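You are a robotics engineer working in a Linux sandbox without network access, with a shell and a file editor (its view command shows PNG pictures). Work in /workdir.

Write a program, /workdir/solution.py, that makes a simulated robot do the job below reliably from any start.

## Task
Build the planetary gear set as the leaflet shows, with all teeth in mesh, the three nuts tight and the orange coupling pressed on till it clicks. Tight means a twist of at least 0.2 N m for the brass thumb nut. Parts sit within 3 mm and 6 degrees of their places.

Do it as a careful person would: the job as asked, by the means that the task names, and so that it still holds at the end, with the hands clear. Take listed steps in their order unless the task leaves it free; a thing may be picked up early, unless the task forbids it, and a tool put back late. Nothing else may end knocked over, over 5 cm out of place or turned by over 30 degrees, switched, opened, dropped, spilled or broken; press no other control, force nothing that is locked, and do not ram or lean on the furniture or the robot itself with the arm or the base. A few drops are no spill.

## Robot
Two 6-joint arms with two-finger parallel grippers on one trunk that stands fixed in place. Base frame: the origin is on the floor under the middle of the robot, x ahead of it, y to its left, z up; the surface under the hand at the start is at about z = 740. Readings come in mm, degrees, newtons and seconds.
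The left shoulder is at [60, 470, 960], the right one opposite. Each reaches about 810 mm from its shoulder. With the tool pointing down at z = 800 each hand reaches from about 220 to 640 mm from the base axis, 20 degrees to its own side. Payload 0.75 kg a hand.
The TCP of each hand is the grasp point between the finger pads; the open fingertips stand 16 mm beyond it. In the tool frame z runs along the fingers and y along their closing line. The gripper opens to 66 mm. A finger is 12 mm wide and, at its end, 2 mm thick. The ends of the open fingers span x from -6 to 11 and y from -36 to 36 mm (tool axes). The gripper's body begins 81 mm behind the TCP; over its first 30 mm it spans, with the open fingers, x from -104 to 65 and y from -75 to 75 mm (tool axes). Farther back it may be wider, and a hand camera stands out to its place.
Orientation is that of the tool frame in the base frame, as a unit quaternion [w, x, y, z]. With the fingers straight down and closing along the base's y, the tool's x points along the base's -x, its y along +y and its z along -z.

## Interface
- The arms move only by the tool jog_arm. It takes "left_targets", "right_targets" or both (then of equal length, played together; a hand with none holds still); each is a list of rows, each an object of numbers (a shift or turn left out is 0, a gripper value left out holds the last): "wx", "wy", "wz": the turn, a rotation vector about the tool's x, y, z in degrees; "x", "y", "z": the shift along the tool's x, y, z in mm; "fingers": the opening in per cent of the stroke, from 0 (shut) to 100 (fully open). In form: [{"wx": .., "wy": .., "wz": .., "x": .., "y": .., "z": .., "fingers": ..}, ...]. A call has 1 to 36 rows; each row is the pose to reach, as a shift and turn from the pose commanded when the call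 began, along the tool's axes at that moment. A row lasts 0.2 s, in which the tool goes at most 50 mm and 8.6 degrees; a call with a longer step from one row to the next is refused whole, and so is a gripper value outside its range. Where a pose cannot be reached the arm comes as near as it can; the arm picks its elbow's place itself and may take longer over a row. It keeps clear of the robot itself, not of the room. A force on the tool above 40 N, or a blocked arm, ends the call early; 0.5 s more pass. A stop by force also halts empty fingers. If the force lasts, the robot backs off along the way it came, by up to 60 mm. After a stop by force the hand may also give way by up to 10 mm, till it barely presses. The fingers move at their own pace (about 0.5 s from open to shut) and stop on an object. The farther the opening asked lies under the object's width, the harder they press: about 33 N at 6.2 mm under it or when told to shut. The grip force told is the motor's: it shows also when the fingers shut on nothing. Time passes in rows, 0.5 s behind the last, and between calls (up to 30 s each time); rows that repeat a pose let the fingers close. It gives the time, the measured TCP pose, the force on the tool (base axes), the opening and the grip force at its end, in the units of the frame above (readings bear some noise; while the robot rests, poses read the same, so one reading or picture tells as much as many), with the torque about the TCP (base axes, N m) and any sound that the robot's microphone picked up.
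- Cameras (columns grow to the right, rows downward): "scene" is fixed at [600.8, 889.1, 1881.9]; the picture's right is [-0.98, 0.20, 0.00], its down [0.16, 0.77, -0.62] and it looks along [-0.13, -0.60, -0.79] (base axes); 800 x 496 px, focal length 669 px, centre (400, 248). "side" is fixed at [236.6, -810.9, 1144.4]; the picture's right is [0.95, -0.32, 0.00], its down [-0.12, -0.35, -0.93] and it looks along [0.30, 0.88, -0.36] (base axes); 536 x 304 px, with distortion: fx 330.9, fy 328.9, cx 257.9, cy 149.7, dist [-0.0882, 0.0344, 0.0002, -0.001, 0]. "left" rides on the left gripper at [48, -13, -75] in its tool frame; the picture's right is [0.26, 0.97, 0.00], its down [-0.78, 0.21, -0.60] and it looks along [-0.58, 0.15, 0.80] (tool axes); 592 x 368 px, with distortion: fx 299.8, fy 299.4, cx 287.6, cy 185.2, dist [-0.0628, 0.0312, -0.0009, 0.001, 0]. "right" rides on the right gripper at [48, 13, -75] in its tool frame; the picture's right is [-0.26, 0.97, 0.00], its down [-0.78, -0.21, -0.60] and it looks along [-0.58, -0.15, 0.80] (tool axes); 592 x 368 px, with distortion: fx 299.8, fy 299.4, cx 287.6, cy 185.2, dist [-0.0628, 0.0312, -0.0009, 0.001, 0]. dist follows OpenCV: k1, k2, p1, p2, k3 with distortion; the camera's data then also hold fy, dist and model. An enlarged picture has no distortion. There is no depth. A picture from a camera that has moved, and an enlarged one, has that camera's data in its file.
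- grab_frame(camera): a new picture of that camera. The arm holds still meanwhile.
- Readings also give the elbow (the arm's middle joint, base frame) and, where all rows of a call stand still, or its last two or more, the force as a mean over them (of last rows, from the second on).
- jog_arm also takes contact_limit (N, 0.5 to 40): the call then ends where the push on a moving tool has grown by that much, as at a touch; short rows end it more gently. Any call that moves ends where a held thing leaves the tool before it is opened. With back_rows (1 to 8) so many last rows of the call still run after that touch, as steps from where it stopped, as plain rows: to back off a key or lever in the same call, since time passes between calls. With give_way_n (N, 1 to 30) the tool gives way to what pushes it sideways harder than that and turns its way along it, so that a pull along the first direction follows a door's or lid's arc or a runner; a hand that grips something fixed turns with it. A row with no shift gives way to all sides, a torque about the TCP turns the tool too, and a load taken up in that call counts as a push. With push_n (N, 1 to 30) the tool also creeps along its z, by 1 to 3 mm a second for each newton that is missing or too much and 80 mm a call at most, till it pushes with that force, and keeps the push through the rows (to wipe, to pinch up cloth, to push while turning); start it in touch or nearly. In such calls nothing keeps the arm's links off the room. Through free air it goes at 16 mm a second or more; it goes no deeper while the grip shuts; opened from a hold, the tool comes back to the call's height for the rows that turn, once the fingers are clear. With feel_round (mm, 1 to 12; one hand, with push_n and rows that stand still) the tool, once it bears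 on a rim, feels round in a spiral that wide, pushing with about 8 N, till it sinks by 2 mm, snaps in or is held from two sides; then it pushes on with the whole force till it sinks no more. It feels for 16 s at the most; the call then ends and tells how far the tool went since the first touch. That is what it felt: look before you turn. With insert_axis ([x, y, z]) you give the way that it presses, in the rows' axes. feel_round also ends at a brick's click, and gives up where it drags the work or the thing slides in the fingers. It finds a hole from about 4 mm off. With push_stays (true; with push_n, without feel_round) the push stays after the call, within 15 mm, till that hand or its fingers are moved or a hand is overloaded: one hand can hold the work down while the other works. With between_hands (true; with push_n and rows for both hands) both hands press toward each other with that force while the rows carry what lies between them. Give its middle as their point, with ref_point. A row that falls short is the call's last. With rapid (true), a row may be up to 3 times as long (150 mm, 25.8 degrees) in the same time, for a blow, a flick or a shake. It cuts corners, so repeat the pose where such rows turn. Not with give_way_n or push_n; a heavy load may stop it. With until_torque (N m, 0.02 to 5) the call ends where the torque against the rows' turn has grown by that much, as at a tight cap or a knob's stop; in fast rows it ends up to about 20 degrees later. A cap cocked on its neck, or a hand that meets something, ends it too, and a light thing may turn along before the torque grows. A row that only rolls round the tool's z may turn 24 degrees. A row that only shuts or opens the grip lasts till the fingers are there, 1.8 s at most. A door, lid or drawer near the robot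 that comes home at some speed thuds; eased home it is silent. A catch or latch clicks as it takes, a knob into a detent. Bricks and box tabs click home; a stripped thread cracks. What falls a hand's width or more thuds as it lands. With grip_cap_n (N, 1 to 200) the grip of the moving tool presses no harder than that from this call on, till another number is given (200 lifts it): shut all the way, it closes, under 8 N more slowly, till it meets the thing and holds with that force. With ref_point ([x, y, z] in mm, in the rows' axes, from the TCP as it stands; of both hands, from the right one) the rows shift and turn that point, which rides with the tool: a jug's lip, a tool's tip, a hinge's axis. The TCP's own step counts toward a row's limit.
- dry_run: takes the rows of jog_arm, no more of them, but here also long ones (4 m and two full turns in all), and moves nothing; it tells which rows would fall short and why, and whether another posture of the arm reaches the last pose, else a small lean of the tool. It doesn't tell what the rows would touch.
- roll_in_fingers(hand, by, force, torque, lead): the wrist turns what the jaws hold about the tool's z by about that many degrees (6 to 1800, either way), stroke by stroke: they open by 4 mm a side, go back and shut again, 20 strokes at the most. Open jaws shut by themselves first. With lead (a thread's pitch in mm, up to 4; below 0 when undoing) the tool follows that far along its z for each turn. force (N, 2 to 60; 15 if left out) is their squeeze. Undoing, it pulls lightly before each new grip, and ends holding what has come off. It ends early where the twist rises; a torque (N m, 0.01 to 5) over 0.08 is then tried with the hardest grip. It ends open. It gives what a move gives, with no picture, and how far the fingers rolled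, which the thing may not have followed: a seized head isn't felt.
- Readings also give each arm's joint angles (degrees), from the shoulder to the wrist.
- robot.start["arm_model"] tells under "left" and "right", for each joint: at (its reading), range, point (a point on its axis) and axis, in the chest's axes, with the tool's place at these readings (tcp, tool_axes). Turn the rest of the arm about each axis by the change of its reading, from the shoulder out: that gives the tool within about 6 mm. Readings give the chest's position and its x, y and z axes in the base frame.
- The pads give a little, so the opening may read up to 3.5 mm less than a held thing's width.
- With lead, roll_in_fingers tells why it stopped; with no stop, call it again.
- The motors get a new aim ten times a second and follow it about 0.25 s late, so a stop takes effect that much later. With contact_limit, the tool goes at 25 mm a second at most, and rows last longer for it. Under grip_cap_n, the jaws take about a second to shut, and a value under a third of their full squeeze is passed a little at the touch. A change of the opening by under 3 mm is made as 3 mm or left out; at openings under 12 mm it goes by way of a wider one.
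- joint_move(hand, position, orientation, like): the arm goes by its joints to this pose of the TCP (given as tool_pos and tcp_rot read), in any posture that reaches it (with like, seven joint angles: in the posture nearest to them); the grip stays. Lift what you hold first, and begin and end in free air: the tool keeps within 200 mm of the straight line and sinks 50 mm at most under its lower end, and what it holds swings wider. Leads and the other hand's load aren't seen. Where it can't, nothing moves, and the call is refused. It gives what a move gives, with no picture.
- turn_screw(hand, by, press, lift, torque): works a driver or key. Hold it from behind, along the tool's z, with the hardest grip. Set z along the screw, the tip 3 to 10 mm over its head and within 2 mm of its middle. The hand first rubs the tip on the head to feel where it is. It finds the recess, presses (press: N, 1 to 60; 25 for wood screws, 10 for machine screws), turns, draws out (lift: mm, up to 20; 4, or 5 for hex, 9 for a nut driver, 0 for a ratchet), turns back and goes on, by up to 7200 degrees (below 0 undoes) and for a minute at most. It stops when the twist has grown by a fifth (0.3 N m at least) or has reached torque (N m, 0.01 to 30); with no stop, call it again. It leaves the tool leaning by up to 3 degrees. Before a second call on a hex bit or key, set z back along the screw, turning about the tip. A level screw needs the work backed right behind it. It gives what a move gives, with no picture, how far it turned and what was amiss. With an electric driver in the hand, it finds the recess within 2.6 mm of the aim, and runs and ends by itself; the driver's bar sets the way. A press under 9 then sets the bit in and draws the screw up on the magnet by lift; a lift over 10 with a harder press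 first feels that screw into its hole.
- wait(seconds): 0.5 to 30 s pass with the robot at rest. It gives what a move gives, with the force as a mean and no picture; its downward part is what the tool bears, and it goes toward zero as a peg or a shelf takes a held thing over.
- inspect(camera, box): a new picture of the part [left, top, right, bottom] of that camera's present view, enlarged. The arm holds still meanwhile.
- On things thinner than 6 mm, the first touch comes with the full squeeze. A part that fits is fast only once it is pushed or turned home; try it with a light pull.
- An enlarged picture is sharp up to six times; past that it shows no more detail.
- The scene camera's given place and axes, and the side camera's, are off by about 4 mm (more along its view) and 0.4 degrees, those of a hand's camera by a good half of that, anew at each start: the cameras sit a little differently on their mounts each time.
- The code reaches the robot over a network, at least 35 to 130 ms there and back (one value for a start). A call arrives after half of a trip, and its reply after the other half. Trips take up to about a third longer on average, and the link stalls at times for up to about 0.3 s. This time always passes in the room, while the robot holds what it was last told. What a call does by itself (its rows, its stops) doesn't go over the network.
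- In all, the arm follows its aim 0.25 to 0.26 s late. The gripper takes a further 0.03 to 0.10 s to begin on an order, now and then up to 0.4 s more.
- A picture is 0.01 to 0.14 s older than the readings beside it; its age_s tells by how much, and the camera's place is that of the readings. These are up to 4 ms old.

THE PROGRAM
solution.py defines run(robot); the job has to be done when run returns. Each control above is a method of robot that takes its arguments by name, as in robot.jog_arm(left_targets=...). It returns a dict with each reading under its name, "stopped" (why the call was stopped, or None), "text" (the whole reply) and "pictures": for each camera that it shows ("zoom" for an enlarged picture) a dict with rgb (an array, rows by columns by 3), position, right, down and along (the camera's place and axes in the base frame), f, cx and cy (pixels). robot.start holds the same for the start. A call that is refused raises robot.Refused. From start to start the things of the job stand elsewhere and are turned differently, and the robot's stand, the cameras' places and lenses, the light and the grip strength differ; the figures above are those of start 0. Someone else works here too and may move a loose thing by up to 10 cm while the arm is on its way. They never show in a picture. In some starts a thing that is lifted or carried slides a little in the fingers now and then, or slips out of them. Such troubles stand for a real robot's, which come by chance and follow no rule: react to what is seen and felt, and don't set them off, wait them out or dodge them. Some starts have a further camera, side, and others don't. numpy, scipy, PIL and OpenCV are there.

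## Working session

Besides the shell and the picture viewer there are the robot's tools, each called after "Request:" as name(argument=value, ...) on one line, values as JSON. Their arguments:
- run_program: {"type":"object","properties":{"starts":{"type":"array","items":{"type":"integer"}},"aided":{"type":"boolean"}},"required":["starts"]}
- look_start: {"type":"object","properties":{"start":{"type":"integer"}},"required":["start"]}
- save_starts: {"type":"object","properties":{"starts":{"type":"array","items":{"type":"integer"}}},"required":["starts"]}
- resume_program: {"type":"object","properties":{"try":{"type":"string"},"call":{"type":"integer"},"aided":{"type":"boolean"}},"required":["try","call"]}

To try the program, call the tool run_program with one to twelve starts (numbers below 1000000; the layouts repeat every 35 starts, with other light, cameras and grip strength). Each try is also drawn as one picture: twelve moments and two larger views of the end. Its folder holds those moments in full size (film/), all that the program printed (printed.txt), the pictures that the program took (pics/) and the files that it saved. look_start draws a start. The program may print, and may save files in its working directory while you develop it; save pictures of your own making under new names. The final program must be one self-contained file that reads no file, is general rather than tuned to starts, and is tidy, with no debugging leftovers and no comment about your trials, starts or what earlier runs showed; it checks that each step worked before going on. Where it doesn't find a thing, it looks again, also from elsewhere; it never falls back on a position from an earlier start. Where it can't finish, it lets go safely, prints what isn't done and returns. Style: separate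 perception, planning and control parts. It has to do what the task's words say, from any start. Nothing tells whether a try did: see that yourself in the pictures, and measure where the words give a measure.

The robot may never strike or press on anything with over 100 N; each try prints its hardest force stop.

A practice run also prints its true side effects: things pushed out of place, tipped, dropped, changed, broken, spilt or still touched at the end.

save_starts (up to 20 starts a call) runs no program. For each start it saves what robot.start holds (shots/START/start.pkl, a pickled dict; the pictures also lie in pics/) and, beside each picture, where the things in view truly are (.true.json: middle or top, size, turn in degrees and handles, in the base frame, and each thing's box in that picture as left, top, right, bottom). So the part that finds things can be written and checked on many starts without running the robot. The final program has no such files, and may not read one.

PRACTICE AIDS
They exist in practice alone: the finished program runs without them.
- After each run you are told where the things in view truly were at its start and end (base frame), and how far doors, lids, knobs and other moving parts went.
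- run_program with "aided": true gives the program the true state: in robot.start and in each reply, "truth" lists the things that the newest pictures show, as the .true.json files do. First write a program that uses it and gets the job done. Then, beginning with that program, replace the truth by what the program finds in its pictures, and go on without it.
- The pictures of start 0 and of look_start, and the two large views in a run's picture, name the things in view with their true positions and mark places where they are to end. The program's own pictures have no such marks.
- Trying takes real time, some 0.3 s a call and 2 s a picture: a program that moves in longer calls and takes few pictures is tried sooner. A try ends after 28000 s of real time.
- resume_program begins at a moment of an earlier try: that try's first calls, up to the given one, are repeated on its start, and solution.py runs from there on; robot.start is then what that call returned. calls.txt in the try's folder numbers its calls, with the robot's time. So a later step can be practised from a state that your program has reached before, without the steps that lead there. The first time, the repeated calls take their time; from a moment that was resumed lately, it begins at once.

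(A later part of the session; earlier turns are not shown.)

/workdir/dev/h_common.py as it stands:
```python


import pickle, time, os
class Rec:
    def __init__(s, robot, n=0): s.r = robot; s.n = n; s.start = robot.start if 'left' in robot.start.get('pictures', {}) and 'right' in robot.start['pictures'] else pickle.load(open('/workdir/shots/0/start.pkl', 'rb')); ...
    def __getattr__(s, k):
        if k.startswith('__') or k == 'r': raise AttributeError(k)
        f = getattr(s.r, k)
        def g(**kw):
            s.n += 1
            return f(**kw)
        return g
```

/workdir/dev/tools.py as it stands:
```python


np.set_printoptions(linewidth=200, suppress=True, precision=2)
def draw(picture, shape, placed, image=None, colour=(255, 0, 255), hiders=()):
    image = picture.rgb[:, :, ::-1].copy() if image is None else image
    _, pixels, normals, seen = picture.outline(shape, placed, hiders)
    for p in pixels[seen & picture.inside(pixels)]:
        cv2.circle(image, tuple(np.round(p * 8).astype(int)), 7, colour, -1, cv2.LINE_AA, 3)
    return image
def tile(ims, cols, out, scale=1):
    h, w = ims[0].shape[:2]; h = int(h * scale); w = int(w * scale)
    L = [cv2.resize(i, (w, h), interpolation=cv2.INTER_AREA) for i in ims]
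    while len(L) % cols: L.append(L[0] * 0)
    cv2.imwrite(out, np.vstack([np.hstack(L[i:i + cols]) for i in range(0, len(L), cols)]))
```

```bash
cd /workdir; cat runs/019_start0/printed.txt | grep -v lifted | cut -c1-120 | head -100
```

```text
planet carrier left cost 0.2 [ 0.16 27.4   0.    0.  ] plan 0.0s
 found 0.14 [30.78 -1.14  0.06]
 refound 0.75 [520.37 503.49 740.03]
planet carrier left cost 0.2 [ 0.03 19.16  0.    0.  ] plan 0.0s
 found 0.74 [ 0.31 -0.05  0.09]
 grasp err [0.92 0.65 0.37] [0.92 0.65 0.37] width 11.2 F 32.8 moved [-0.08 -0.09 -0.18]
  held 0.77 n156 [-0.08 -0.61 -0.02  0.03  0.12 -0.04]
  held 0.75 n156 [-0.09  0.02  0.13  0.05  0.09 -0.08]
  align 0.77 [-0.33 -1.27 19.13 -0.18  0.15 -0.25]
  align 0.73 [-1.28 -0.91 15.79 -0.18  0.12 -0.06]
  align 0.74 [-0.75  0.34 14.45  0.11  0.07  0.29]
  held 0.73 n154 [-0.14  0.1  -0.02  0.14  0.27  0.09]
  down None [ 0.27 -0.06 -0.07  0.12  0.06  0.3 ] [0.3 0.5 5.9]
  seated 0.65 [ 0.28 -0.02  0.07  0.09  0.07  0.14] z 31.065737619734705
saved s0 call 109 t 166.6
planet pin left cost 0.0 [  0.   -31.19   0.     0.  ] plan 0.2s
 found 0.80 [-6.73 -7.33  0.15]
 grasp err [ 0.76 -1.11  1.52] [-2.09  0.88 -1.95] width 8.6 F 33.3 moved [ 0.1 -0.1 -0.3]
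  held 0.87 n46 [-0.3  -0.54  0.21 -0.35 -0.1  -0.09]
  held 0.87 n49 [-0.15  0.09  0.47  0.14 -0.24 -0.02]
  align 0.69 [-0.15 -1.02 18.01  0.11 -0.48 -0.14]
  align 0.69 [ 0.56 -0.6  14.59 -0.1  -0.08  0.03]
  align 0.72 [-0.92  0.51 10.24  0.04  0.06  0.06]
  align 0.73 [-1.04  0.57  9.96  0.06  0.07  0.01]
  align 0.74 [-0.94  0.58  9.99  0.04  0.06  0.  ]
  held 0.84 n36 [ 2.54 -0.31 -1.93 -0.2  -2.39  0.14]
  down None [ 1.93 -0.06 -2.6   0.01 -2.43  0.3 ] [-7.8  7.1  6.4]
  seated 0.85 [-0.16  0.04  0.6  -0.03 -0.62  0.  ] z 47.5772721552446
saved s1 call 138 t 196.0
planet pin left cost 0.1 [  0.   -16.36   0.     0.  ] plan 0.1s
 found 0.75 [-4.97 -6.64  0.22]
 grasp err [1.31 0.25 0.37] [1.31 0.25 0.37] width 8.6 F 33.3 moved [-0.01 -0.03 -0.4 ]
  held 0.89 n53 [ 0.21 -0.41  0.21  0.27 -0.43  0.04]
  held 0.85 n54 [-0.17  0.    0.44  0.06 -0.09  0.  ]
  align 0.74 [-0.6  -2.42 16.63  0.12  0.05 -0.21]
  align 0.74 [-0.29 -0.66 12.86  0.16 -0.04  0.07]
  held 0.82 n53 [ 1.21  0.2  -0.84  0.27 -1.3  -0.  ]
  down None [ 1.38  0.08 -1.23  0.43 -1.47  0.07] [-1.   0.7  6.2]
  seated 0.81 [-0.21 -0.19  1.2   0.06 -0.29 -0.  ] z 48.171205119475076
saved s2 call 159 t 222.2
planet pin left cost 1.6 [  0.  -10.1  12.    0. ] plan 0.0s
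 found 0.69 [-5.73 -7.25  0.37]
 grasp err [ 0.4  -0.96  1.06] [ 0.4  -0.96  1.06] width 8.6 F 33.4 moved [ 0.2   1.09 -0.89]
  held 0.84 n50 [ 0.45 -0.38  0.63  0.31 -0.43 -0.04]
  held 0.82 n50 [-0.12 -0.05  0.16 -0.08 -0.02  0.01]
  align 0.75 [-0.83 -0.31 15.17 -0.14  0.07 -0.08]
  align 0.75 [ 0.66  0.51 14.66  0.25 -0.11  0.  ]
  align 0.76 [-0.87  0.37 12.41  0.2   0.01  0.25]
  align 0.76 [ 0.23 -0.36 12.14  0.01 -0.13 -0.01]
  held 0.64 n50 [ 3.01 -0.04 -0.52 -0.14 -4.02 -0.07]
  down None [ 2.65 -0.01 -1.47 -0.29 -4.36  0.3 ] [ 0.8 -1.5  6.7]
  seated 0.82 [ 0.73  0.2   0.05  0.08 -1.98 -0.  ] z 47.05296704747025
saved s3 call 184 t 251.8
bronze bush left cost 0.3 [  0.   -12.54   0.     0.  ] plan 0.2s
 found 0.77 [-4.99 -6.73  0.35]
 grasp err [-0.07  0.24 -0.33] [-0.07  0.24 -0.33] width 13.1 F 32.8 moved [-0.2   0.02 -0.4 ]
  held 0.77 n72 [-0.16 -0.88  0.05 -1.19  0.92 -0.  ]
  held 0.86 n67 [ 0.34  0.49 -0.32  1.5  -0.51 -0.01]
  align 0.72 [-1.04 -0.   33.63  1.56 -0.15 -0.12]
  align 0.75 [ 0.83 -1.05 32.09  0.08 -0.35  0.03]
  align 0.72 [ 0.28 -0.24 31.89  0.09  0.01 -0.02]
  held 0.91 n47 [-0.32 -0.04  0.73 -0.08  0.07 -0.01]
  down None [ 0.19  0.23  0.32 -0.16 -0.14  0.16] [ 4.3 -3.4  9. ]
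  seated 0.84 [ 0.74 -0.13  0.79 -0.07  0.02  0.  ] z 54.79612673470365
saved s4 call 207 t 281.7
bronze bush left cost 0.4 [  0.   -23.29   0.     0.  ] plan 0.1s
 found 0.84 [-5.74 -6.18  0.37]
 grasp err [ 0.08 -0.37  0.17] [ 0.08 -0.37  0.17] width 13.1 F 33.2 moved [-0.1  0.2 -0.3]
  held 0.83 n69 [ 0.07 -0.5  -0.23 -0.33  0.54  0.01]
  held 0.85 n69 [ 0.34 -0.11  0.41 -0.13 -1.74 -0.  ]
  align 0.74 [-0.96 -1.17 35.2  -0.11 -1.79 -0.12]
  align 0.74 [-0.15 -0.46 33.26  0.04 -0.07 -0.08]
  held 0.93 n49 [-0.56  0.16  0.38  0.35  1.06 -0.01]
  down None [ 0.81 -0.14  0.31  0.07  0.96  0.06] [-1.3  0.5  8.7]
  seated 0.80 [0.84 0.02 1.11 0.07 0.08 0.  ] z 55.05725568562059
saved s5 call 228 t 309.2
bronze bush left cost 0.4 [  0.   -18.38   0.     0.  ] plan 0.0s
 found 0.83 [-4.12 -5.02  0.36]
 grasp err [-0.51  0.48 -0.73] [-0.51  0.48 -0.73] width 13.1 F 33.2 moved [-0.07  0.12 -0.09]
  held 0.77 n69 [-0.18 -0.85 -0.38 -1.17  0.64 -0.03]
  held 0.82 n65 [ 0.74  0.34 -0.42  0.94 -1.69  0.01]
  align 0.74 [-1.2   0.36 33.28  1.12 -1.53  0.21]
  align 0.74 [-0.42 -0.27 32.6   0.26 -0.03 -0.12]
  held 0.83 n46 [-0.18 -0.    0.57  0.   -0.25 -0.01]
  down None [ 1.66  0.09  0.15  0.13 -0.55  0.19] [-0.3 -0.2  7.6]
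  seated 0.74 [ 1.76 -0.1   0.77  0.2   0.01 -0.  ] z 54.76611388389051
saved s6 call 249 t 337.3
planet gear left cost 0.3 [  0.   -24.05   0.     0.  ] plan 0.3s
 found 0.80 [-5.92 -6.3   0.13]
 grasp err [-0.03 -0.37  0.27] [-0.03 -0.37  0.27] width 32.3 F 32.9 moved [-0.17  0.02 -0.39]
  held 0.78 n87 [-0.36 -0.28  0.51 -0.05  0.16  0.  ]
  held 0.78 n87 [-0.08  0.02  0.04  0.02  0.18 -0.  ]
  align 0.72 [-1.44 -1.2  32.35 -0.08 -0.05  0.05]
  align 0.73 [-0.83 -0.44 29.17  0.07  0.24 -0.02]
  align 0.72 [-0.01  0.22 29.16  0.25  0.05 -0.16]
  align 0.72 [-0.37  0.4  20.46  0.26  0.27  0.08]
  held 0.81 n77 [ 0.07  0.06 -0.15  0.5   0.74 -0.  ]
  down None [ 0.13 -0.23  0.27  0.49  0.54 -0.  ] [ 2.9 -2.2  9.8]
  seated 0.86 [-0.3  -0.29  0.9  -0.01  0.35  0.  ] z 56.50331419719623
saved s7 call 274 t 367.4
```

```bash
cd /workdir && ls && ls src dev runs && wc -l src/*.py dev/*.py && cat dev/build.sh && cat src/a_geometry.py src/b_kinematics.py
```

```text
__pycache__
dev
pics
runs
shots
solution.py
src
start0
v
dev:
b.py
base0.py
build.sh
cal.py
core.py
fc.py
fitcore.py
h_collect.py
h_common.py
h_phys.py
hous.py
hous_fit.pkl
hous_fit2.pkl
kin0.py
lib.py
lib_old.py
lint.py
meas.pkl
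meas.py
montage.py
plan_view.py
plot.py
r1.py
r2.py
show.py
stats.py
stitch.py
t.py
tile.py
tools.py

runs:
003_start1
004_start1
005_start1
006_start1
007_start0
008_start0
008_start3
009_start0
010_start0
010_start16
010_start26
011_start1
012_start0
013_start0
014_start0
015_start0
016_start0
017_start0
018_start0
019_start0

src:
a_geometry.py
b_kinematics.py
c_shape.py
d_parts.py
e_fit.py
f_calib.py
g_bench.py
i_plan.py
j_arm.py
   113 src/a_geometry.py
    92 src/b_kinematics.py
   127 src/c_shape.py
   125 src/d_parts.py
   163 src/e_fit.py
    42 src/f_calib.py
    95 src/g_bench.py
   110 src/i_plan.py
   119 src/j_arm.py
    70 dev/b.py
    46 dev/base0.py
    45 dev/cal.py
   986 dev/core.py
   377 dev/fc.py
   274 dev/fitcore.py
    59 dev/h_collect.py
    12 dev/h_common.py
   166 dev/h_phys.py
    39 dev/hous.py
    24 dev/kin0.py
  1000 dev/lib.py
   670 dev/lib_old.py
     7 dev/lint.py
    54 dev/meas.py
    14 dev/montage.py
    18 dev/plan_view.py
    10 dev/plot.py
     5 dev/r1.py
     4 dev/r2.py
     8 dev/show.py
     8 dev/stats.py
    11 dev/stitch.py
     6 dev/t.py
    11 dev/tile.py
    14 dev/tools.py
  4924 total
#!/bin/bash
cd /workdir; cat src/*.py > dev/core.py; cat dev/core.py dev/tools.py > dev/lib.py
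if [ -n "$1" ]; then (cat dev/lib.py dev/h_common.py; for f in "$@"; do cat dev/$f; done) > solution.py; else cp dev/core.py solution.py; fi
python -m py_compile solution.py && python dev/lint.py solution.py
"""Builds the planetary gear set with two soft arms and their hand cameras.

Parts of the file: geometry, the parts' shapes, perception, planning, control, and the job itself.
Lengths are in mm and angles in degrees unless a name says otherwise. A pose is a 4 x 4 matrix.
"""
import collections
import functools
import itertools
import math

import cv2
import numpy as np
from scipy.spatial import ConvexHull
from scipy.spatial.transform import Rotation

cv2.setNumThreads(1)

# ======================================================================== geometry

UP = np.array([0.0, 0.0, 1.0])


def turn(vector):
    """Rotation matrix of a rotation vector given in degrees."""
    return cv2.Rodrigues(np.radians(np.asarray(vector, float)))[0]


def turn_vector(matrix):
    """Rotation vector, in degrees, of a rotation matrix."""
    return Rotation.from_matrix(matrix).as_rotvec(degrees=True)


def about_x(angle):
    return turn([angle, 0, 0])


def about_y(angle):
    return turn([0, angle, 0])


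def about_z(angle):
    return turn([0, 0, angle])


def pose(rotation=None, position=(0, 0, 0)):
    matrix = np.eye(4)
    if rotation is not None:
        matrix[:3, :3] = rotation
    matrix[:3, 3] = position
    return matrix


def inverse(matrix):
    return pose(matrix[:3, :3].T, -matrix[:3, :3].T @ matrix[:3, 3])


def apply(matrix, points):
    return np.asarray(points, float) @ matrix[:3, :3].T + matrix[:3, 3]


def shifted(matrix, by):
    return pose(matrix[:3, :3], matrix[:3, 3] + by)


def twist_pose(twist):
    """Pose of a shift and a rotation vector, given as six numbers."""
    return pose(turn(twist[3:]), twist[:3])


def pose_twist(matrix):
    return np.r_[matrix[:3, 3], turn_vector(matrix[:3, :3])]


def unit(vector):
    vector = np.asarray(vector, float)
    return vector / max(np.linalg.norm(vector), 1e-9)


def polar(radius, angle, z=0.0):
    return np.array([radius * math.cos(math.radians(angle)), radius * math.sin(math.radians(angle)), z])


def bearing_of(vector):
    return math.degrees(math.atan2(vector[1], vector[0]))


def yaw_of(matrix):
    return bearing_of(matrix[:3, 0])


def wrap(angle, period=360.0):
    return (angle + period / 2) % period - period / 2


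def angle_between(a, b):
    return math.degrees(math.acos(np.clip(unit(a) @ unit(b), -1, 1)))


def aligning(a, b):
    """The smallest rotation that takes direction a to direction b."""
    return turn(unit(np.cross(a, b)) * angle_between(a, b))


def upright(position, yaw=0.0):
    return pose(about_z(yaw), position)



def between(start, end, step=30.0, swing=6.0):
    """Poses from start to end, at most step and swing apart."""
    shift, rotation = end[:3, 3] - start[:3, 3], turn_vector(end[:3, :3] @ start[:3, :3].T)
    count = max(1, math.ceil(np.linalg.norm(shift) / step), math.ceil(np.linalg.norm(rotation) / swing))
    return [pose(turn(rotation * k) @ start[:3, :3], start[:3, 3] + shift * k) for k in np.arange(1, count + 1) / count]


# ======================================================================== the arms' geometry

TABLE = 740.0
DOWN = np.diag([-1.0, 1.0, -1.0])                  # the tool with its fingers straight down
POINTING = np.array([[0, 0, 1.0], [0, 1, 0], [-1, 0, 0]])
SHOULDERS = {'left': np.array([60.0, 470.0, 960.0]), 'right': np.array([60.0, -470.0, 960.0])}
UPPER_ARM, FOREARM, HAND = np.array([59.55, 0.0, 300.0]), 300.0, 199.73
JOINT_LOW, JOINT_HIGH = np.array([-150, -90, 19, -120, 15, -165]), np.array([150, 67, 150, 120, 122, 165])
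MOUNTS = {'left': twist_pose([47.79, -12.69, -74.18, -31.146, -23.974, 72.444]),      # the cameras, in the tool's frame
          'right': twist_pose([47.63, 12.66, -75.35, -25.665, -33.362, 100.802])}
STROKE, TIP = 66.0, 16.0                           # the gripper's opening; the fingertips beyond the TCP


def chain(side, joints):
    """The tool's pose at these joint angles, and a point on each joint's axis with its direction."""
    shoulder, waist = SHOULDERS[side], about_z(joints[0])
    upper = waist @ about_y(joints[1])
    elbow = shoulder + upper @ UPPER_ARM
    fore = upper @ about_y(joints[2] - 90) @ about_x(joints[3])
    wrist = elbow + fore[:, 0] * FOREARM
    hand = fore @ about_y(joints[4]) @ about_x(joints[5])
    points = np.array([shoulder, shoulder, elbow, elbow, wrist, wrist])
    axes = np.array([UP, waist[:, 1], waist[:, 1], fore[:, 0], fore[:, 1], hand[:, 0]])
    return pose(hand @ POINTING, wrist + hand[:, 0] * HAND), points, axes


def solve_joints(side, tool):
    """Joint angles for a pose of the tool; beyond the arm's reach, those of the stretched arm."""
    x, y, z = tool[:3, 3] - tool[:3, 2] * HAND - SHOULDERS[side]
    upper, bend = math.hypot(*UPPER_ARM), math.atan2(UPPER_ARM[0], UPPER_ARM[2])
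    span = min(max(math.hypot(x, y, z), 20.0), upper + FOREARM - 1e-6)
    lift = math.acos((upper ** 2 + span ** 2 - FOREARM ** 2) / (2 * upper * span)) + math.atan2(z, math.hypot(x, y))
    inner = math.acos((upper ** 2 + FOREARM ** 2 - span ** 2) / (2 * upper * FOREARM))
    arm = np.degrees([math.atan2(y, x), math.pi / 2 - bend - lift, math.pi - inner + bend])
    m = (about_z(arm[0]) @ about_y(arm[1] + arm[2] - 90)).T @ tool[:3, :3] @ POINTING.T
    wrist = [math.atan2(m[1, 0], -m[2, 0]), math.acos(min(max(m[0, 0], -1), 1)), math.atan2(m[0, 1], m[0, 2])]
    return np.r_[arm, np.degrees(wrist)]


def within_limits(joints):
    return bool(np.all(joints > JOINT_LOW) and np.all(joints < JOINT_HIGH))


def leaning(heading, lean=0.0):
    """The tool with its camera's side away from heading and its fingers leaning toward heading."""
    return about_z(heading) @ about_y(-lean) @ DOWN


def twists_at(frame, points, axes):
    """Twists, in this frame, of turning by one degree about each of the axes."""
    shifts = np.radians(np.cross(axes, frame[:3, 3] - points))
    return np.hstack([shifts @ frame[:3, :3], axes @ frame[:3, :3]]).T


def twists_from(frame, other):
    """The matrix that takes a small twist in the other frame to the same motion in this frame."""
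    shifts = np.vstack([frame[:3, :3].T @ other[:3, :3], np.zeros((3, 3))])
    return np.hstack([shifts, twists_at(frame, other[:3, 3], other[:3, :3].T)])


class ArmModel:
    """Where an arm's tool and camera truly are: errors of its base, its joints' zeros and its camera's mount."""

    SPREAD = np.array([5, 5, 2, 0.4, 0.4, 0.4, 1, 1, 1.5, 3, 3, 3, 2, 2, 2, 0.25, 0.25, 0.25])

    def __init__(self, side):
        self.side = side
        self.adopt(np.zeros(18))

    def adopt(self, errors):
        shoulder = pose(position=SHOULDERS[self.side])
        self.errors, self.zeros = errors, errors[6:12]
        self.base = shoulder @ twist_pose(errors[:6]) @ inverse(shoulder)
        self.mount = MOUNTS[self.side] @ twist_pose(errors[12:])

    def tool(self, joints):
        return self.base @ chain(self.side, joints + self.zeros)[0]

    def joints_for(self, tool):
        return solve_joints(self.side, inverse(self.base) @ tool) - self.zeros

    def reaches(self, tool):
        return within_limits(solve_joints(self.side, inverse(self.base) @ tool)) and within_limits(self.joints_for(tool))

    def sensitivity(self, joints, frame):
        """How each error moves the camera, as twists in the given frame."""
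        tool, points, axes = chain(self.side, joints + self.zeros)
        return np.hstack([twists_from(frame, pose(position=SHOULDERS[self.side])),
                          twists_at(frame, apply(self.base, points), axes @ self.base[:3, :3].T),
                          twists_from(frame, self.base @ tool @ self.mount)])
```

```bash
cd /workdir && cat src/c_shape.py src/d_parts.py
```

```text
# ======================================================================== the shapes of the parts and the gripper

class Shape:
    """What a thing looks like: its sharp edges, its round posts and the upright solids that it is made of."""

    def __init__(self):
        self.points, self.tangents = np.zeros((0, 3)), np.zeros((0, 3))
        self.posts, self.solids = [], []

    def _add(self, points, tangents):
        self.points, self.tangents = np.vstack([self.points, points]), np.vstack([self.tangents, tangents])
        return self

    def arc(self, radius, z, centre=(0, 0), start=0.0, end=360.0, count=32):
        angles = np.radians(start + (end - start) * (np.arange(count) + 0.5) / count)
        out = np.stack([np.cos(angles), np.sin(angles), 0 * angles], 1)
        return self._add(out * radius + [centre[0], centre[1], z], np.cross(UP, out))

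    def arcs(self, *profile, count=32):
        for radius, z in profile:
            self.arc(radius, z, count=count)
        return self

    def line(self, a, b, count=6):
        a, b = np.asarray(a, float), np.asarray(b, float)
        return self._add(a + (np.arange(count)[:, None] + 0.5) / count * (b - a), np.tile(unit(b - a), (count, 1)))

    def post(self, radius, low, high, centre=(0, 0), count=6):
        self.posts.append((centre[0], centre[1], radius, low, high, count))
        return self

    def solid(self, radius, low, high, centre=(0, 0), bore=0.0):
        self.solids.append((centre[0], centre[1], bore, radius, low, high))
        return self

    def include(self, other, where):
        """Takes in another shape that stands upright at this pose."""
        self._add(apply(where, other.points), other.tangents @ where[:3, :3].T)
        for x, y, radius, low, high, count in other.posts:
            self.post(radius, low + where[2, 3], high + where[2, 3], apply(where, [x, y, low]), count)
        for x, y, bore, radius, low, high in other.solids:
            self.solid(radius, low + where[2, 3], high + where[2, 3], apply(where, [x, y, low]), bore)
        return self

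    def crown(self):
        """Points all over the tops of the solids."""
        return np.array([polar(ring, angle, high) + [x, y, 0] for x, y, bore, radius, _, high in self.solids
                         for ring in np.linspace(radius, bore, math.ceil((radius - bore) / 7) + 1)
                         for angle in np.linspace(0, 360, int(ring * 1.5) + 2)[1:]])

    def edges_from(self, eye):
        """Edge points and their tangents, with the posts' outlines as seen from eye."""
        points, tangents = [self.points], [self.tangents]
        for x, y, radius, low, high, count in self.posts:
            distance = math.hypot(eye[0] - x, eye[1] - y)
            spread = math.degrees(math.acos(min(radius / max(distance, 1e-6), 1.0)))
            for side in (-1, 1):
                foot = polar(radius, bearing_of([eye[0] - x, eye[1] - y]) + side * spread) + [x, y, 0]
                points.append(foot + np.outer(low + (high - low) * (np.arange(count) + 0.5) / count, UP))
                tangents.append(np.tile(UP, (count, 1)))
        return np.vstack(points), np.vstack(tangents)

    def hides(self, points, eye, margin=-0.25):
        """Which of the points (in this shape's frame) lie behind one of its solids."""
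        if not self.solids:
            return np.zeros(len(points), bool)
        x, y, bore, radius, low, high = np.array(self.solids).T[:, :, None]
        ray = eye - points
        rise = np.where(np.abs(ray[:, 2]) < 1e-6, 1e-6, ray[:, 2])
        first, last = (low - margin - points[:, 2]) / rise, (high + margin - points[:, 2]) / rise
        first, last = np.maximum(np.minimum(first, last), 0), np.minimum(np.maximum(first, last), 1)
        px, py = points[:, 0] - x, points[:, 1] - y
        closest = np.clip(-(px * ray[:, 0] + py * ray[:, 1]) / (ray[:, 0] ** 2 + ray[:, 1] ** 2 + 1e-9), first, last)

        def off_axis(t):
            return np.hypot(px + t * ray[:, 0], py + t * ray[:, 1])

        farthest = np.maximum(off_axis(first), off_axis(last))
        return ((first < last) & (off_axis(closest) < radius + margin) & (farthest > bore - margin)).any(0)


class Block:
    """A convex piece of the gripper, given by sections (z, least x, most x, least y, most y)."""

    def __init__(self, *sections):
        self.corners = np.array([(x, y, z) for z, x0, x1, y0, y1 in sections for x in (x0, x1) for y in (y0, y1)], float)
        self.planes = np.unique(ConvexHull(self.corners).equations.round(5), axis=0)

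    def meets(self, points, rays, margin):
        """Which of the segments from the points along the rays come within margin of the block."""
        gap = points @ self.planes[:, :3].T + self.planes[:, 3] - margin
        rate = np.broadcast_to(rays @ self.planes[:, :3].T, gap.shape)
        crossing = -gap / np.where(np.abs(rate) < 1e-9, 1e-9, rate)
        return np.where(rate <= -1e-9, crossing, 0).max(1, initial=0) < np.where(rate > -1e-9, crossing, 1).min(1, initial=1)


class Gripper:
    """The gripper at one opening, in the tool's frame."""

    FINGER = Block((TIP, -2, 8, 0, 2), (-39, -22, 20, 7, 25), (-54, -27, 29, 7, 27), (-81, -22, 24, 7, 27))
    BODY = Block((-81, -104, 65, -75, 75), (-150, -104, 65, -75, 75))
    CAMERA = Block((-64, 35, 68, -28, 28), (-90, 35, 68, -28, 28))
    PINCH = np.array([3.0, 0.0, TIP - 3])            # the middle of the fingertips' hold

    def __init__(self, opening):
        self.opening = opening

    def fingers_meet(self, points, rays, margin):
        out = np.array([0, self.opening / 2, 0])
        return (self.FINGER.meets(points - out, rays, margin)
                | self.FINGER.meets(points * [1, -1, 1] - out, rays * [1, -1, 1], margin))

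    def hides(self, points, eye):
        return self.fingers_meet(points, eye - points, 0.8)

    def clearance(self, tool, points):
        """How far, in a few grades, the gripper stays from things that reach from the table up to these points."""
        points, down = apply(inverse(tool), points), -300 * tool[2, :3]
        for margin in (7.0, 4.0, 2.0, 0.7):
            points = points[self.fingers_meet(points, down, margin) | self.BODY.meets(points, down, 2 * margin)
                            | self.CAMERA.meets(points, down, 2 * margin)]
            if not len(points):
                return margin
        return 0.0


STUDS = [polar(66, angle)[:2] for angle in (60, 180, 300)]
PIN_HOLES = [polar(30, angle)[:2] for angle in (0, 120, 240)]


def eared_disc(low, high, bore=0.0, hole=3.35):
    """The outline that housing, ring gear and cover share: a round wall with an ear for each stud."""
    shape = Shape().solid(56, low, high, bore=bore)
    for stud in STUDS:
        angle = bearing_of(stud)
        shape.arc(56, high, start=angle + 12, end=angle + 108, count=20)
        shape.arc(9.9, high, stud, angle - 90, angle + 90, count=8).arc(hole, high, stud, count=8)
        shape.solid(10, low, high, stud, bore=hole).solid(6.5, low, high, stud * 56 / 66)
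    return shape


def housing_shape():
    shape = eared_disc(0, 53.9, bore=46, hole=3).post(56, 14, 51, count=4)
    shape.arc(46, 53.9, count=60).arcs((46, 30.1), (21.4, 34.7), (25.7, 35.8), count=24).solid(25.7, 30, 35.8, bore=21.6)
    corners = [(-88, -80, 12), (80, -80, 12), (80, 80, 12), (-88, 80, 12)]
    for a, b in zip(corners, corners[1:] + corners[:1]):
        shape.line(a, b, count=10)
    for stud in STUDS:
        shape.post(3, 57, 97, stud, count=8).arc(1.95, 101, stud, count=6).solid(3, 54, 101, stud)
    return shape


def spider(shape, hub, end, low, high):
    """Adds the three arms of the carrier or its top."""
    for hole in PIN_HOLES:
        along = pose(about_z(bearing_of(hole)))
        for side in (-end, end):
            shape.line(apply(along, [hub, side, high]), apply(along, [27, side, high]), count=5)
        shape.solid(end, low, high, hole * 0.5).solid(end - 2, low, high, hole * 0.6)
    return shape


def carrier_shape():
    shape = Shape().arcs((4, 44.1), (6, 41), (10, 24.7), count=18).post(6, 26, 40, count=4)
    shape.solid(6, 25, 41).solid(4, 41, 44.1).solid(10, 0, 24.7).solid(16, 10, 15.2)
    for hole in PIN_HOLES:
        shape.arc(5.15, 22.1, hole, count=12).arc(6.2, 23.1, hole, count=12).arc(10.05, 22.7, hole, count=20)
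        shape.post(10, 11, 21, hole, count=3).solid(10, 10, 22.7, hole, bore=6.2)
    return spider(shape, 15, 9.5, 10, 15.2)


def carrier_top_shape():
    shape = Shape().arcs((9.5, 9.2), (15.05, 8.9), (9.5, 0.5), count=28).solid(15, 0, 8.9, bore=9.5)
    for hole in PIN_HOLES:
        angle = bearing_of(hole)
        shape.arc(5.45, 3.7, hole, count=16).arc(9.5, 3.7, hole, angle - 90, angle + 90, count=12)
        shape.solid(9.5, 0, 3.7, hole, bore=5.45)
        along = pose(about_z(angle))
        for side in (-9.5, 9.5):
            shape.line(apply(along, [14, side, 3.7]), apply(along, [30, side, 3.7]), count=5)
        shape.solid(7.5, 0, 3.7, hole * 0.57)
    return shape


def bearing_shape(bore, radius, height, seal):
    shape = Shape().arcs((bore + 0.75, height), (seal[0], height), (seal[1], height), (radius - 1.05, height))
    shape.arcs((radius, height - 1), (radius, 0.9), (bore, 0.9), count=24).post(radius, 2, height - 2, count=3)
    return shape.solid(radius, 0.9, height - 1, bore=bore)


class Kind:
    """A kind of part.

    grip: the width that the fingers hold and the height of their tips on the part;
    seat: the height of its foot in the housing; stops: heights over the seat at which it is lined up on its way down;
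    period: the turn after which it looks the same (0 for round parts).
    """

    def __init__(self, name, shape, grip=None, seat=0.0, stops=(), period=0, count=1):
        self.name, self.shape, self.grip, self.seat, self.stops = name, shape, grip, seat, stops
        self.period, self.count = period, count
        solids = np.array(shape.solids)
        self.radius, self.height = float(np.max(np.hypot(*solids.T[:2]) + solids[:, 3])), float(solids[:, 5].max())
        self.bounds = np.array([polar(self.radius, angle, z) for angle in range(0, 360, 45) for z in (0, self.height)])


HOUSING = Kind('gear housing', housing_shape(), grip=(10, 42), period=360)
LARGE_BEARING = Kind('large bearing', bearing_shape(10, 21, 12, (13.3, 17.8)), grip=(42, 6.5), seat=30, stops=(11,))
CARRIER = Kind('planet carrier', carrier_shape(), grip=(12, 29), seat=31, stops=(16,), period=120)
PIN = Kind('planet pin', Shape().arcs((3.55, 33), (5, 30.8), (5, 1.5), count=24).post(5, 3, 29, count=10)
           .solid(5, 1.5, 30.8).solid(3.55, 0, 33), grip=(10, 20), seat=47, stops=(12,), count=3)
BUSH = Kind('bronze bush', Shape().arcs((5.35, 17.1), (7.2, 16.6), (11, 1.6)).post(7.2, 3, 15, count=5)
            .solid(7.2, 0, 16.6, bore=5.3).solid(11, 0, 1.6, bore=7), grip=(14.4, 7), seat=54, stops=(31,), count=3)
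PLANET = Kind('planet gear', Shape().arcs((8.25, 15.2), (12.4, 15.2), count=40).arc(7.45, 1.7, count=16)
              .solid(12.4, 0, 15.2, bore=7.6).solid(17, 0, 12, bore=13), grip=(33, 4), seat=55.6, stops=(29, 19), count=3)
RING = Kind('ring gear', eared_disc(0, 18, bore=47.4).arc(47.4, 18, count=60).solid(48, 0, 15, bore=43.6),
            grip=(12, 5), seat=54, stops=(52,), period=120)
SUN = Kind('sun gear shaft', Shape().arcs((3.1, 70.9), (4.7, 68.6), (6.4, 59.8), (7.4, 58.4), (8.5, 20.8), count=20)
           .arc(12.4, 15.1, count=40).post(7.4, 23, 57, count=8).solid(3.1, 68, 70.9).solid(4.7, 58, 68.6)
           .solid(7.4, 20, 58.4).solid(8.5, 15, 20.8).solid(12.4, 0, 15.1).solid(17, 0, 12, bore=13),
           grip=(14.8, 34), seat=56, stops=(29,))
CARRIER_TOP = Kind('carrier top', carrier_top_shape(), grip=(30, 4.2), seat=71.3, stops=(61, 14), period=120)
COVER = Kind('housing cover', eared_disc(0, 19.3).arcs((8.95, 27.2), (17.7, 31.2), (22.9, 31.6)).arc(23, 19.4, count=20)
             .solid(23, 19, 31.6, bore=17.8).solid(18, 19, 27.2, bore=9), grip=(46, 22), seat=72, stops=(46, 34), period=120)
SMALL_BEARING = Kind('small bearing', bearing_shape(7.5, 17.5, 11, (10.55, 14.65)), grip=(35, 5.3), seat=99.2, stops=(33, 21))
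NUT = Kind('thumb nut', Shape().arcs((3.35, 15), (12, 15), count=36).post(12.9, 2, 13, count=4).solid(12.9, 1, 14, bore=3.3)
           .solid(12, 0, 15, bore=3.3), grip=(25.5, 4), seat=91.3, stops=(15,), count=3)
COUPLING = Kind('orange coupling', Shape().arcs((16.75, 29), (18.75, 27), (18.75, 17), count=40).post(18.75, 18, 26, count=3)
                .solid(16.75, 27, 29).solid(18.75, 17, 27).solid(11, 0, 17), grip=(37.5, 17), seat=116, stops=(16,))
LEAFLET = [LARGE_BEARING, CARRIER, PIN, BUSH, PLANET, RING, SUN, CARRIER_TOP, COVER, SMALL_BEARING, NUT, COUPLING]


class Thing:
    """One part, where it was last seen."""

    def __init__(self, kind, placed):
        self.kind, self.pose, self.mounted = kind, placed, False

    @property
    def position(self):
        return self.pose[:3, 3]

    @property
    def crown(self):
        return apply(self.pose, self.kind.shape.crown)

    @property
    def bounds(self):
        return apply(self.pose, self.kind.bounds)
```

```bash
cd /workdir && cat src/e_fit.py src/f_calib.py
```

```text
# ======================================================================== perception

Fit = collections.namedtuple('Fit', 'pose score count information')


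def looseness(spread, frame=np.eye(4), pivot=None):
    """Covariance of a twist in frame, for these spreads of shift and turn in the pivot's frame."""
    change = np.eye(6) if pivot is None else twists_from(frame, pivot)
    return change @ np.diag(np.square(spread)) @ change.T


class Picture:
    """An undistorted picture from a hand's camera, and the fitting of shapes to its edges."""

    def __init__(self, data, model, opening):
        self.rgb, self.model, self.gripper = data['rgb'], model, Gripper(opening)
        self.f, self.centre = float(data['f']), np.array([data['cx'] - 0.5, data['cy'] - 0.5])
        self.size = np.array(self.rgb.shape[1::-1])
        axes = Rotation.from_matrix(np.array([data['right'], data['down'], data['along']], float).T).as_matrix()
        self.joints = solve_joints(model.side, pose(axes, data['position']) @ inverse(MOUNTS[model.side]))
        self.camera = model.tool(self.joints) @ model.mount
        self.tone = cv2.GaussianBlur(np.log(self.rgb.astype(np.float32) + 20), (0, 0), 0.9)
        self._directions = {}

    @property
    def tool(self):
        return self.camera @ inverse(self.model.mount)

    def pixels(self, points):
        points = apply(inverse(self.camera), points)
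        return points[..., :2] / np.maximum(points[..., 2:], 1.0) * self.f + self.centre

    def on_level(self, pixel, z):
        """The point at height z that a pixel shows."""
        ray = self.camera[:3, :3] @ np.r_[(np.asarray(pixel) - self.centre) / self.f, 1.0]
        return self.camera[:3, 3] + ray * (z - self.camera[2, 3]) / min(ray[2], -0.05)

    def scale(self, point):
        """Pixels to the millimetre at a point."""
        return self.f / max(apply(inverse(self.camera), point)[2], 20.0)

    def inside(self, pixels):
        return ((pixels > 2) & (pixels < self.size - 3)).all(-1)

    def fingers(self):
        """Where the fingers cover the picture."""
        mask = np.zeros(self.rgb.shape[:2], np.uint8)
        for side in (1, -1):
            corners = (Gripper.FINGER.corners + [0, self.gripper.opening / 2, 0]) * [1, side, 1]
            outline = np.clip(self.pixels(apply(self.tool, corners)), -3e4, 3e4).astype(np.int32)
            cv2.fillConvexPoly(mask, cv2.convexHull(outline), 1)
        return cv2.dilate(mask, np.ones((int(self.f / 40), int(self.f / 40)), np.uint8)) > 0

    def directions(self, shrink):
        """Doubled edge direction at each pixel of the shrunk picture; its length tells how clear the edge is."""
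        if shrink not in self._directions:
            tone = cv2.resize(self.tone, None, fx=1 / shrink, fy=1 / shrink, interpolation=cv2.INTER_AREA)
            self._directions[shrink] = edge_directions(tone)
        return self._directions[shrink]

    def outline(self, shape, placed, hiders=()):
        """A shape's edge points (in its frame), their pixels and normals, and which of them are in sight."""
        eye = self.camera[:3, 3]
        points, tangents = shape.edges_from(apply(inverse(placed), eye))
        spots = apply(placed, points)
        pixels = self.pixels(spots)
        along = self.pixels(spots + 0.1 * tangents @ placed[:3, :3].T) - pixels
        normals = along[:, ::-1] * [1, -1] / np.maximum(np.linalg.norm(along, axis=1), 1e-9)[:, None]
        seen = (np.abs(pixels - self.size / 2) < self.size).all(1) & ((spots - eye) @ self.camera[:3, 2] > 10)
        for other, where in [(shape, placed), (self.gripper, self.tool), *hiders]:
            back = inverse(where)
            seen[seen] = ~other.hides(apply(back, spots[seen]), apply(back, eye))
        return points, pixels, normals, seen

    def edge_offsets(self, pixels, normals, reach):
        """Offset along each normal to the likeliest edge within reach, and how clear that edge is."""
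        span = int(math.ceil(reach)) + 2
        steps = np.arange(-span, span + 0.1, 0.5, dtype=np.float32)
        profile = 0
        for side in (-1.5, 0, 1.5):
            start = pixels + side * normals[:, ::-1] * [1, -1]
            grid = (start[:, None] + steps[None, :, None] * normals[:, None]).astype(np.float32)
            profile = profile + cv2.remap(self.tone, grid, None, cv2.INTER_LINEAR, borderMode=cv2.BORDER_REPLICATE)
        slope = np.linalg.norm(profile[:, 2:] - profile[:, :-2], axis=2) / 3
        before, here, after, steps = slope[:, :-2], slope[:, 1:-1], slope[:, 2:], steps[2:-2]
        clear = here ** 2 / (here ** 2 + 0.03 ** 2)
        merit = np.where((here >= before) & (here > after), clear * here ** 0.25 * np.exp(-(steps / reach) ** 2), 0)
        best, rows = merit.argmax(1), np.arange(len(pixels))
        before, here, after = before[rows, best], here[rows, best], after[rows, best]
        fine = 0.25 * (before - after) / np.minimum(before - 2 * here + after, -1e-9)
        return steps[best] + np.clip(fine, -0.25, 0.25), clear[rows, best] * (merit[rows, best] > 0)

    def slide(self, shape, guesses, reach, hiders=(), keep=3):
        """Slides each guessed pose over its level, by up to reach; gives the poses that match the edges best."""
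        scale = self.scale(guesses[0][:3, 3])
        shrink = 1 if scale < 2 else 2 if scale < 5 else 4
        field, span, found = self.directions(shrink), int(reach * scale / shrink) + 1, []
        for guess in guesses:
            points, pixels, normals, seen = self.outline(shape, guess, hiders)
            if seen.sum() < 8:
                continue
            cells, normals = np.round((pixels[seen] + 0.5) / shrink - 0.5).astype(int), normals[seen]
            low, high = cells.min(0), cells.max(0) + 1
            template = np.zeros((high[1] - low[1], high[0] - low[0], 2), np.float32)
            doubled = np.stack([normals[:, 0] ** 2 - normals[:, 1] ** 2, 2 * normals[:, 0] * normals[:, 1]], 1)
            np.add.at(template, (cells[:, 1] - low[1], cells[:, 0] - low[0]), doubled)
            window = cv2.warpAffine(field, np.float32([[1, 0, span - low[0]], [0, 1, span - low[1]]]),
                                    tuple(int(v) for v in high - low + 2 * span), flags=cv2.INTER_NEAREST)
            scores = cv2.matchTemplate(window, template, cv2.TM_CCORR) / seen.sum()
            middle = apply(guess, points[seen].mean(0))
            for _ in range(keep):
                _, score, _, peak = cv2.minMaxLoc(scores)
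                cv2.circle(scores, peak, 3, -1.0, -1)
                target = self.on_level(self.pixels(middle) + (np.array(peak) - span) * shrink, middle[2])
                found.append((score, shifted(guess, target - middle)))
        return [match[1] for match in sorted(found, key=lambda match: -match[0])[:keep]]

    def refine(self, shape, placed, loose, hiders=(), prior=None, reaches=(1.2, 0.8, 0.5, 0.3, 0.3)):
        """Draws a shape onto the picture's edges. It may leave its prior pose as the covariance loose allows."""
        prior, stiffness = placed if prior is None else prior, np.linalg.inv(loose)
        scale = self.scale(apply(placed, shape.points.mean(0)))
        for reach in np.clip(np.array(reaches) * scale, 2.0, 14.0):
            points, pixels, normals, seen = self.outline(shape, placed, hiders)
            seen &= self.inside(pixels)
            if seen.sum() < 8:
                return Fit(placed, 0.0, 0, np.zeros((6, 6)))
            offsets, clear = self.edge_offsets(pixels[seen], normals[seen], reach)
            slope = self.pixel_slope(placed, points[seen], normals[seen])
            drift, step = pose_twist(inverse(prior) @ placed), np.zeros(6)
            for width in (reach, 0.6 * reach, 0.35 * reach):
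                weights = clear / (1 + ((offsets - slope @ step) / width) ** 2) ** 2
                information = slope.T @ (slope * weights[:, None])
                step = np.linalg.solve(information + stiffness, slope.T @ (weights * offsets) - stiffness @ drift)
            placed = placed @ twist_pose(step)
        score = np.mean(clear * np.exp(-((offsets - slope @ step) / max(1.0, 0.15 * scale)) ** 2))
        return Fit(placed, float(score), int(seen.sum()), information)

    def pixel_slope(self, placed, points, normals):
        """How a twist of the shape, in its own frame, moves each edge point along its normal."""
        relative = inverse(self.camera) @ placed
        spots = apply(relative, points)
        depth = spots[:, 2:]
        pull = np.hstack([normals, -(normals * spots[:, :2]).sum(1, keepdims=True) / depth]) * self.f / depth
        pull = pull @ relative[:3, :3]
        return np.hstack([pull, np.radians(np.cross(points, pull))])

    def search(self, shape, guesses, reach, spread, hiders=(), keep=3):
        """The best fit of a shape within reach of the guessed poses."""
        fits = [self.refine(shape, start, looseness(spread), hiders) for start in self.slide(shape, guesses, reach, hiders, keep)]
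        return max(fits, key=merit_of, default=Fit(guesses[0], 0.0, 0, np.zeros((6, 6))))


def merit_of(fit):
    return fit.score * fit.count / (fit.count + 10)


def edge_directions(tone):
    gx, gy = cv2.Sobel(tone, -1, 1, 0, scale=0.125), cv2.Sobel(tone, -1, 0, 1, scale=0.125)
    xx, yy, xy = (gx * gx).sum(2), (gy * gy).sum(2), (gx * gy).sum(2)
    return np.dstack([xx - yy, 2 * xy]) / (xx + yy + 0.03 ** 2)[..., None]


class Calibration:
    """Works out both arms' errors and the housing's places from the pictures in which the housing was measured."""

    READING_NOISE = np.diag(np.square([0.25, 0.25, 0.25, 0.05, 0.05, 0.05]))

    def __init__(self, models):
        self.models, self.places, self.sightings = models, [], []

    @property
    def housing(self):
        return self.places[-1]

    def housing_moved(self, roughly):
        self.places.append(upright([roughly[0, 3], roughly[1, 3], TABLE], yaw_of(roughly)))

    def add(self, model, joints, seen, information):
        noise = 4 * np.linalg.inv(information + 1e-4 * np.eye(6)) + self.READING_NOISE
        self.sightings.append((self.models.index(model), len(self.places) - 1, joints, seen, np.linalg.inv(noise)))
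        self.solve()

    def solve(self):
        size = 36 + 3 * len(self.places)
        stiffness = np.r_[np.tile(ArmModel.SPREAD, 2), np.full(size - 36, 100.0)] ** -2
        for trust in (1e6, 100.0, 25.0, 25.0):
            errors = np.concatenate([model.errors for model in self.models] + [np.zeros(size - 36)])
            normal, pull = np.diag(stiffness), -stiffness * errors
            for arm, place, joints, seen, weight in self.sightings:
                model, housing = self.models[arm], self.places[place]
                misfit = pose_twist(inverse(housing) @ model.tool(joints) @ model.mount @ seen)
                slope = np.zeros((6, size))
                slope[:, 18 * arm:18 * arm + 18] = model.sensitivity(joints, housing)
                slope[:, 36 + 3 * place:39 + 3 * place] = -np.eye(6)[:, [0, 1, 5]]
                weighted = slope.T @ weight / (1 + misfit @ weight @ misfit / trust)
                normal += weighted @ slope
                pull -= weighted @ misfit
            self.covariance = np.linalg.inv(normal)
            step = self.covariance @ pull
            for arm, model in enumerate(self.models):
                model.adopt(model.errors + step[18 * arm:18 * arm + 18])
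            self.places = [place @ upright([x, y, 0], yaw) for place, (x, y, yaw) in zip(self.places, step[36:].reshape(-1, 3))]
```

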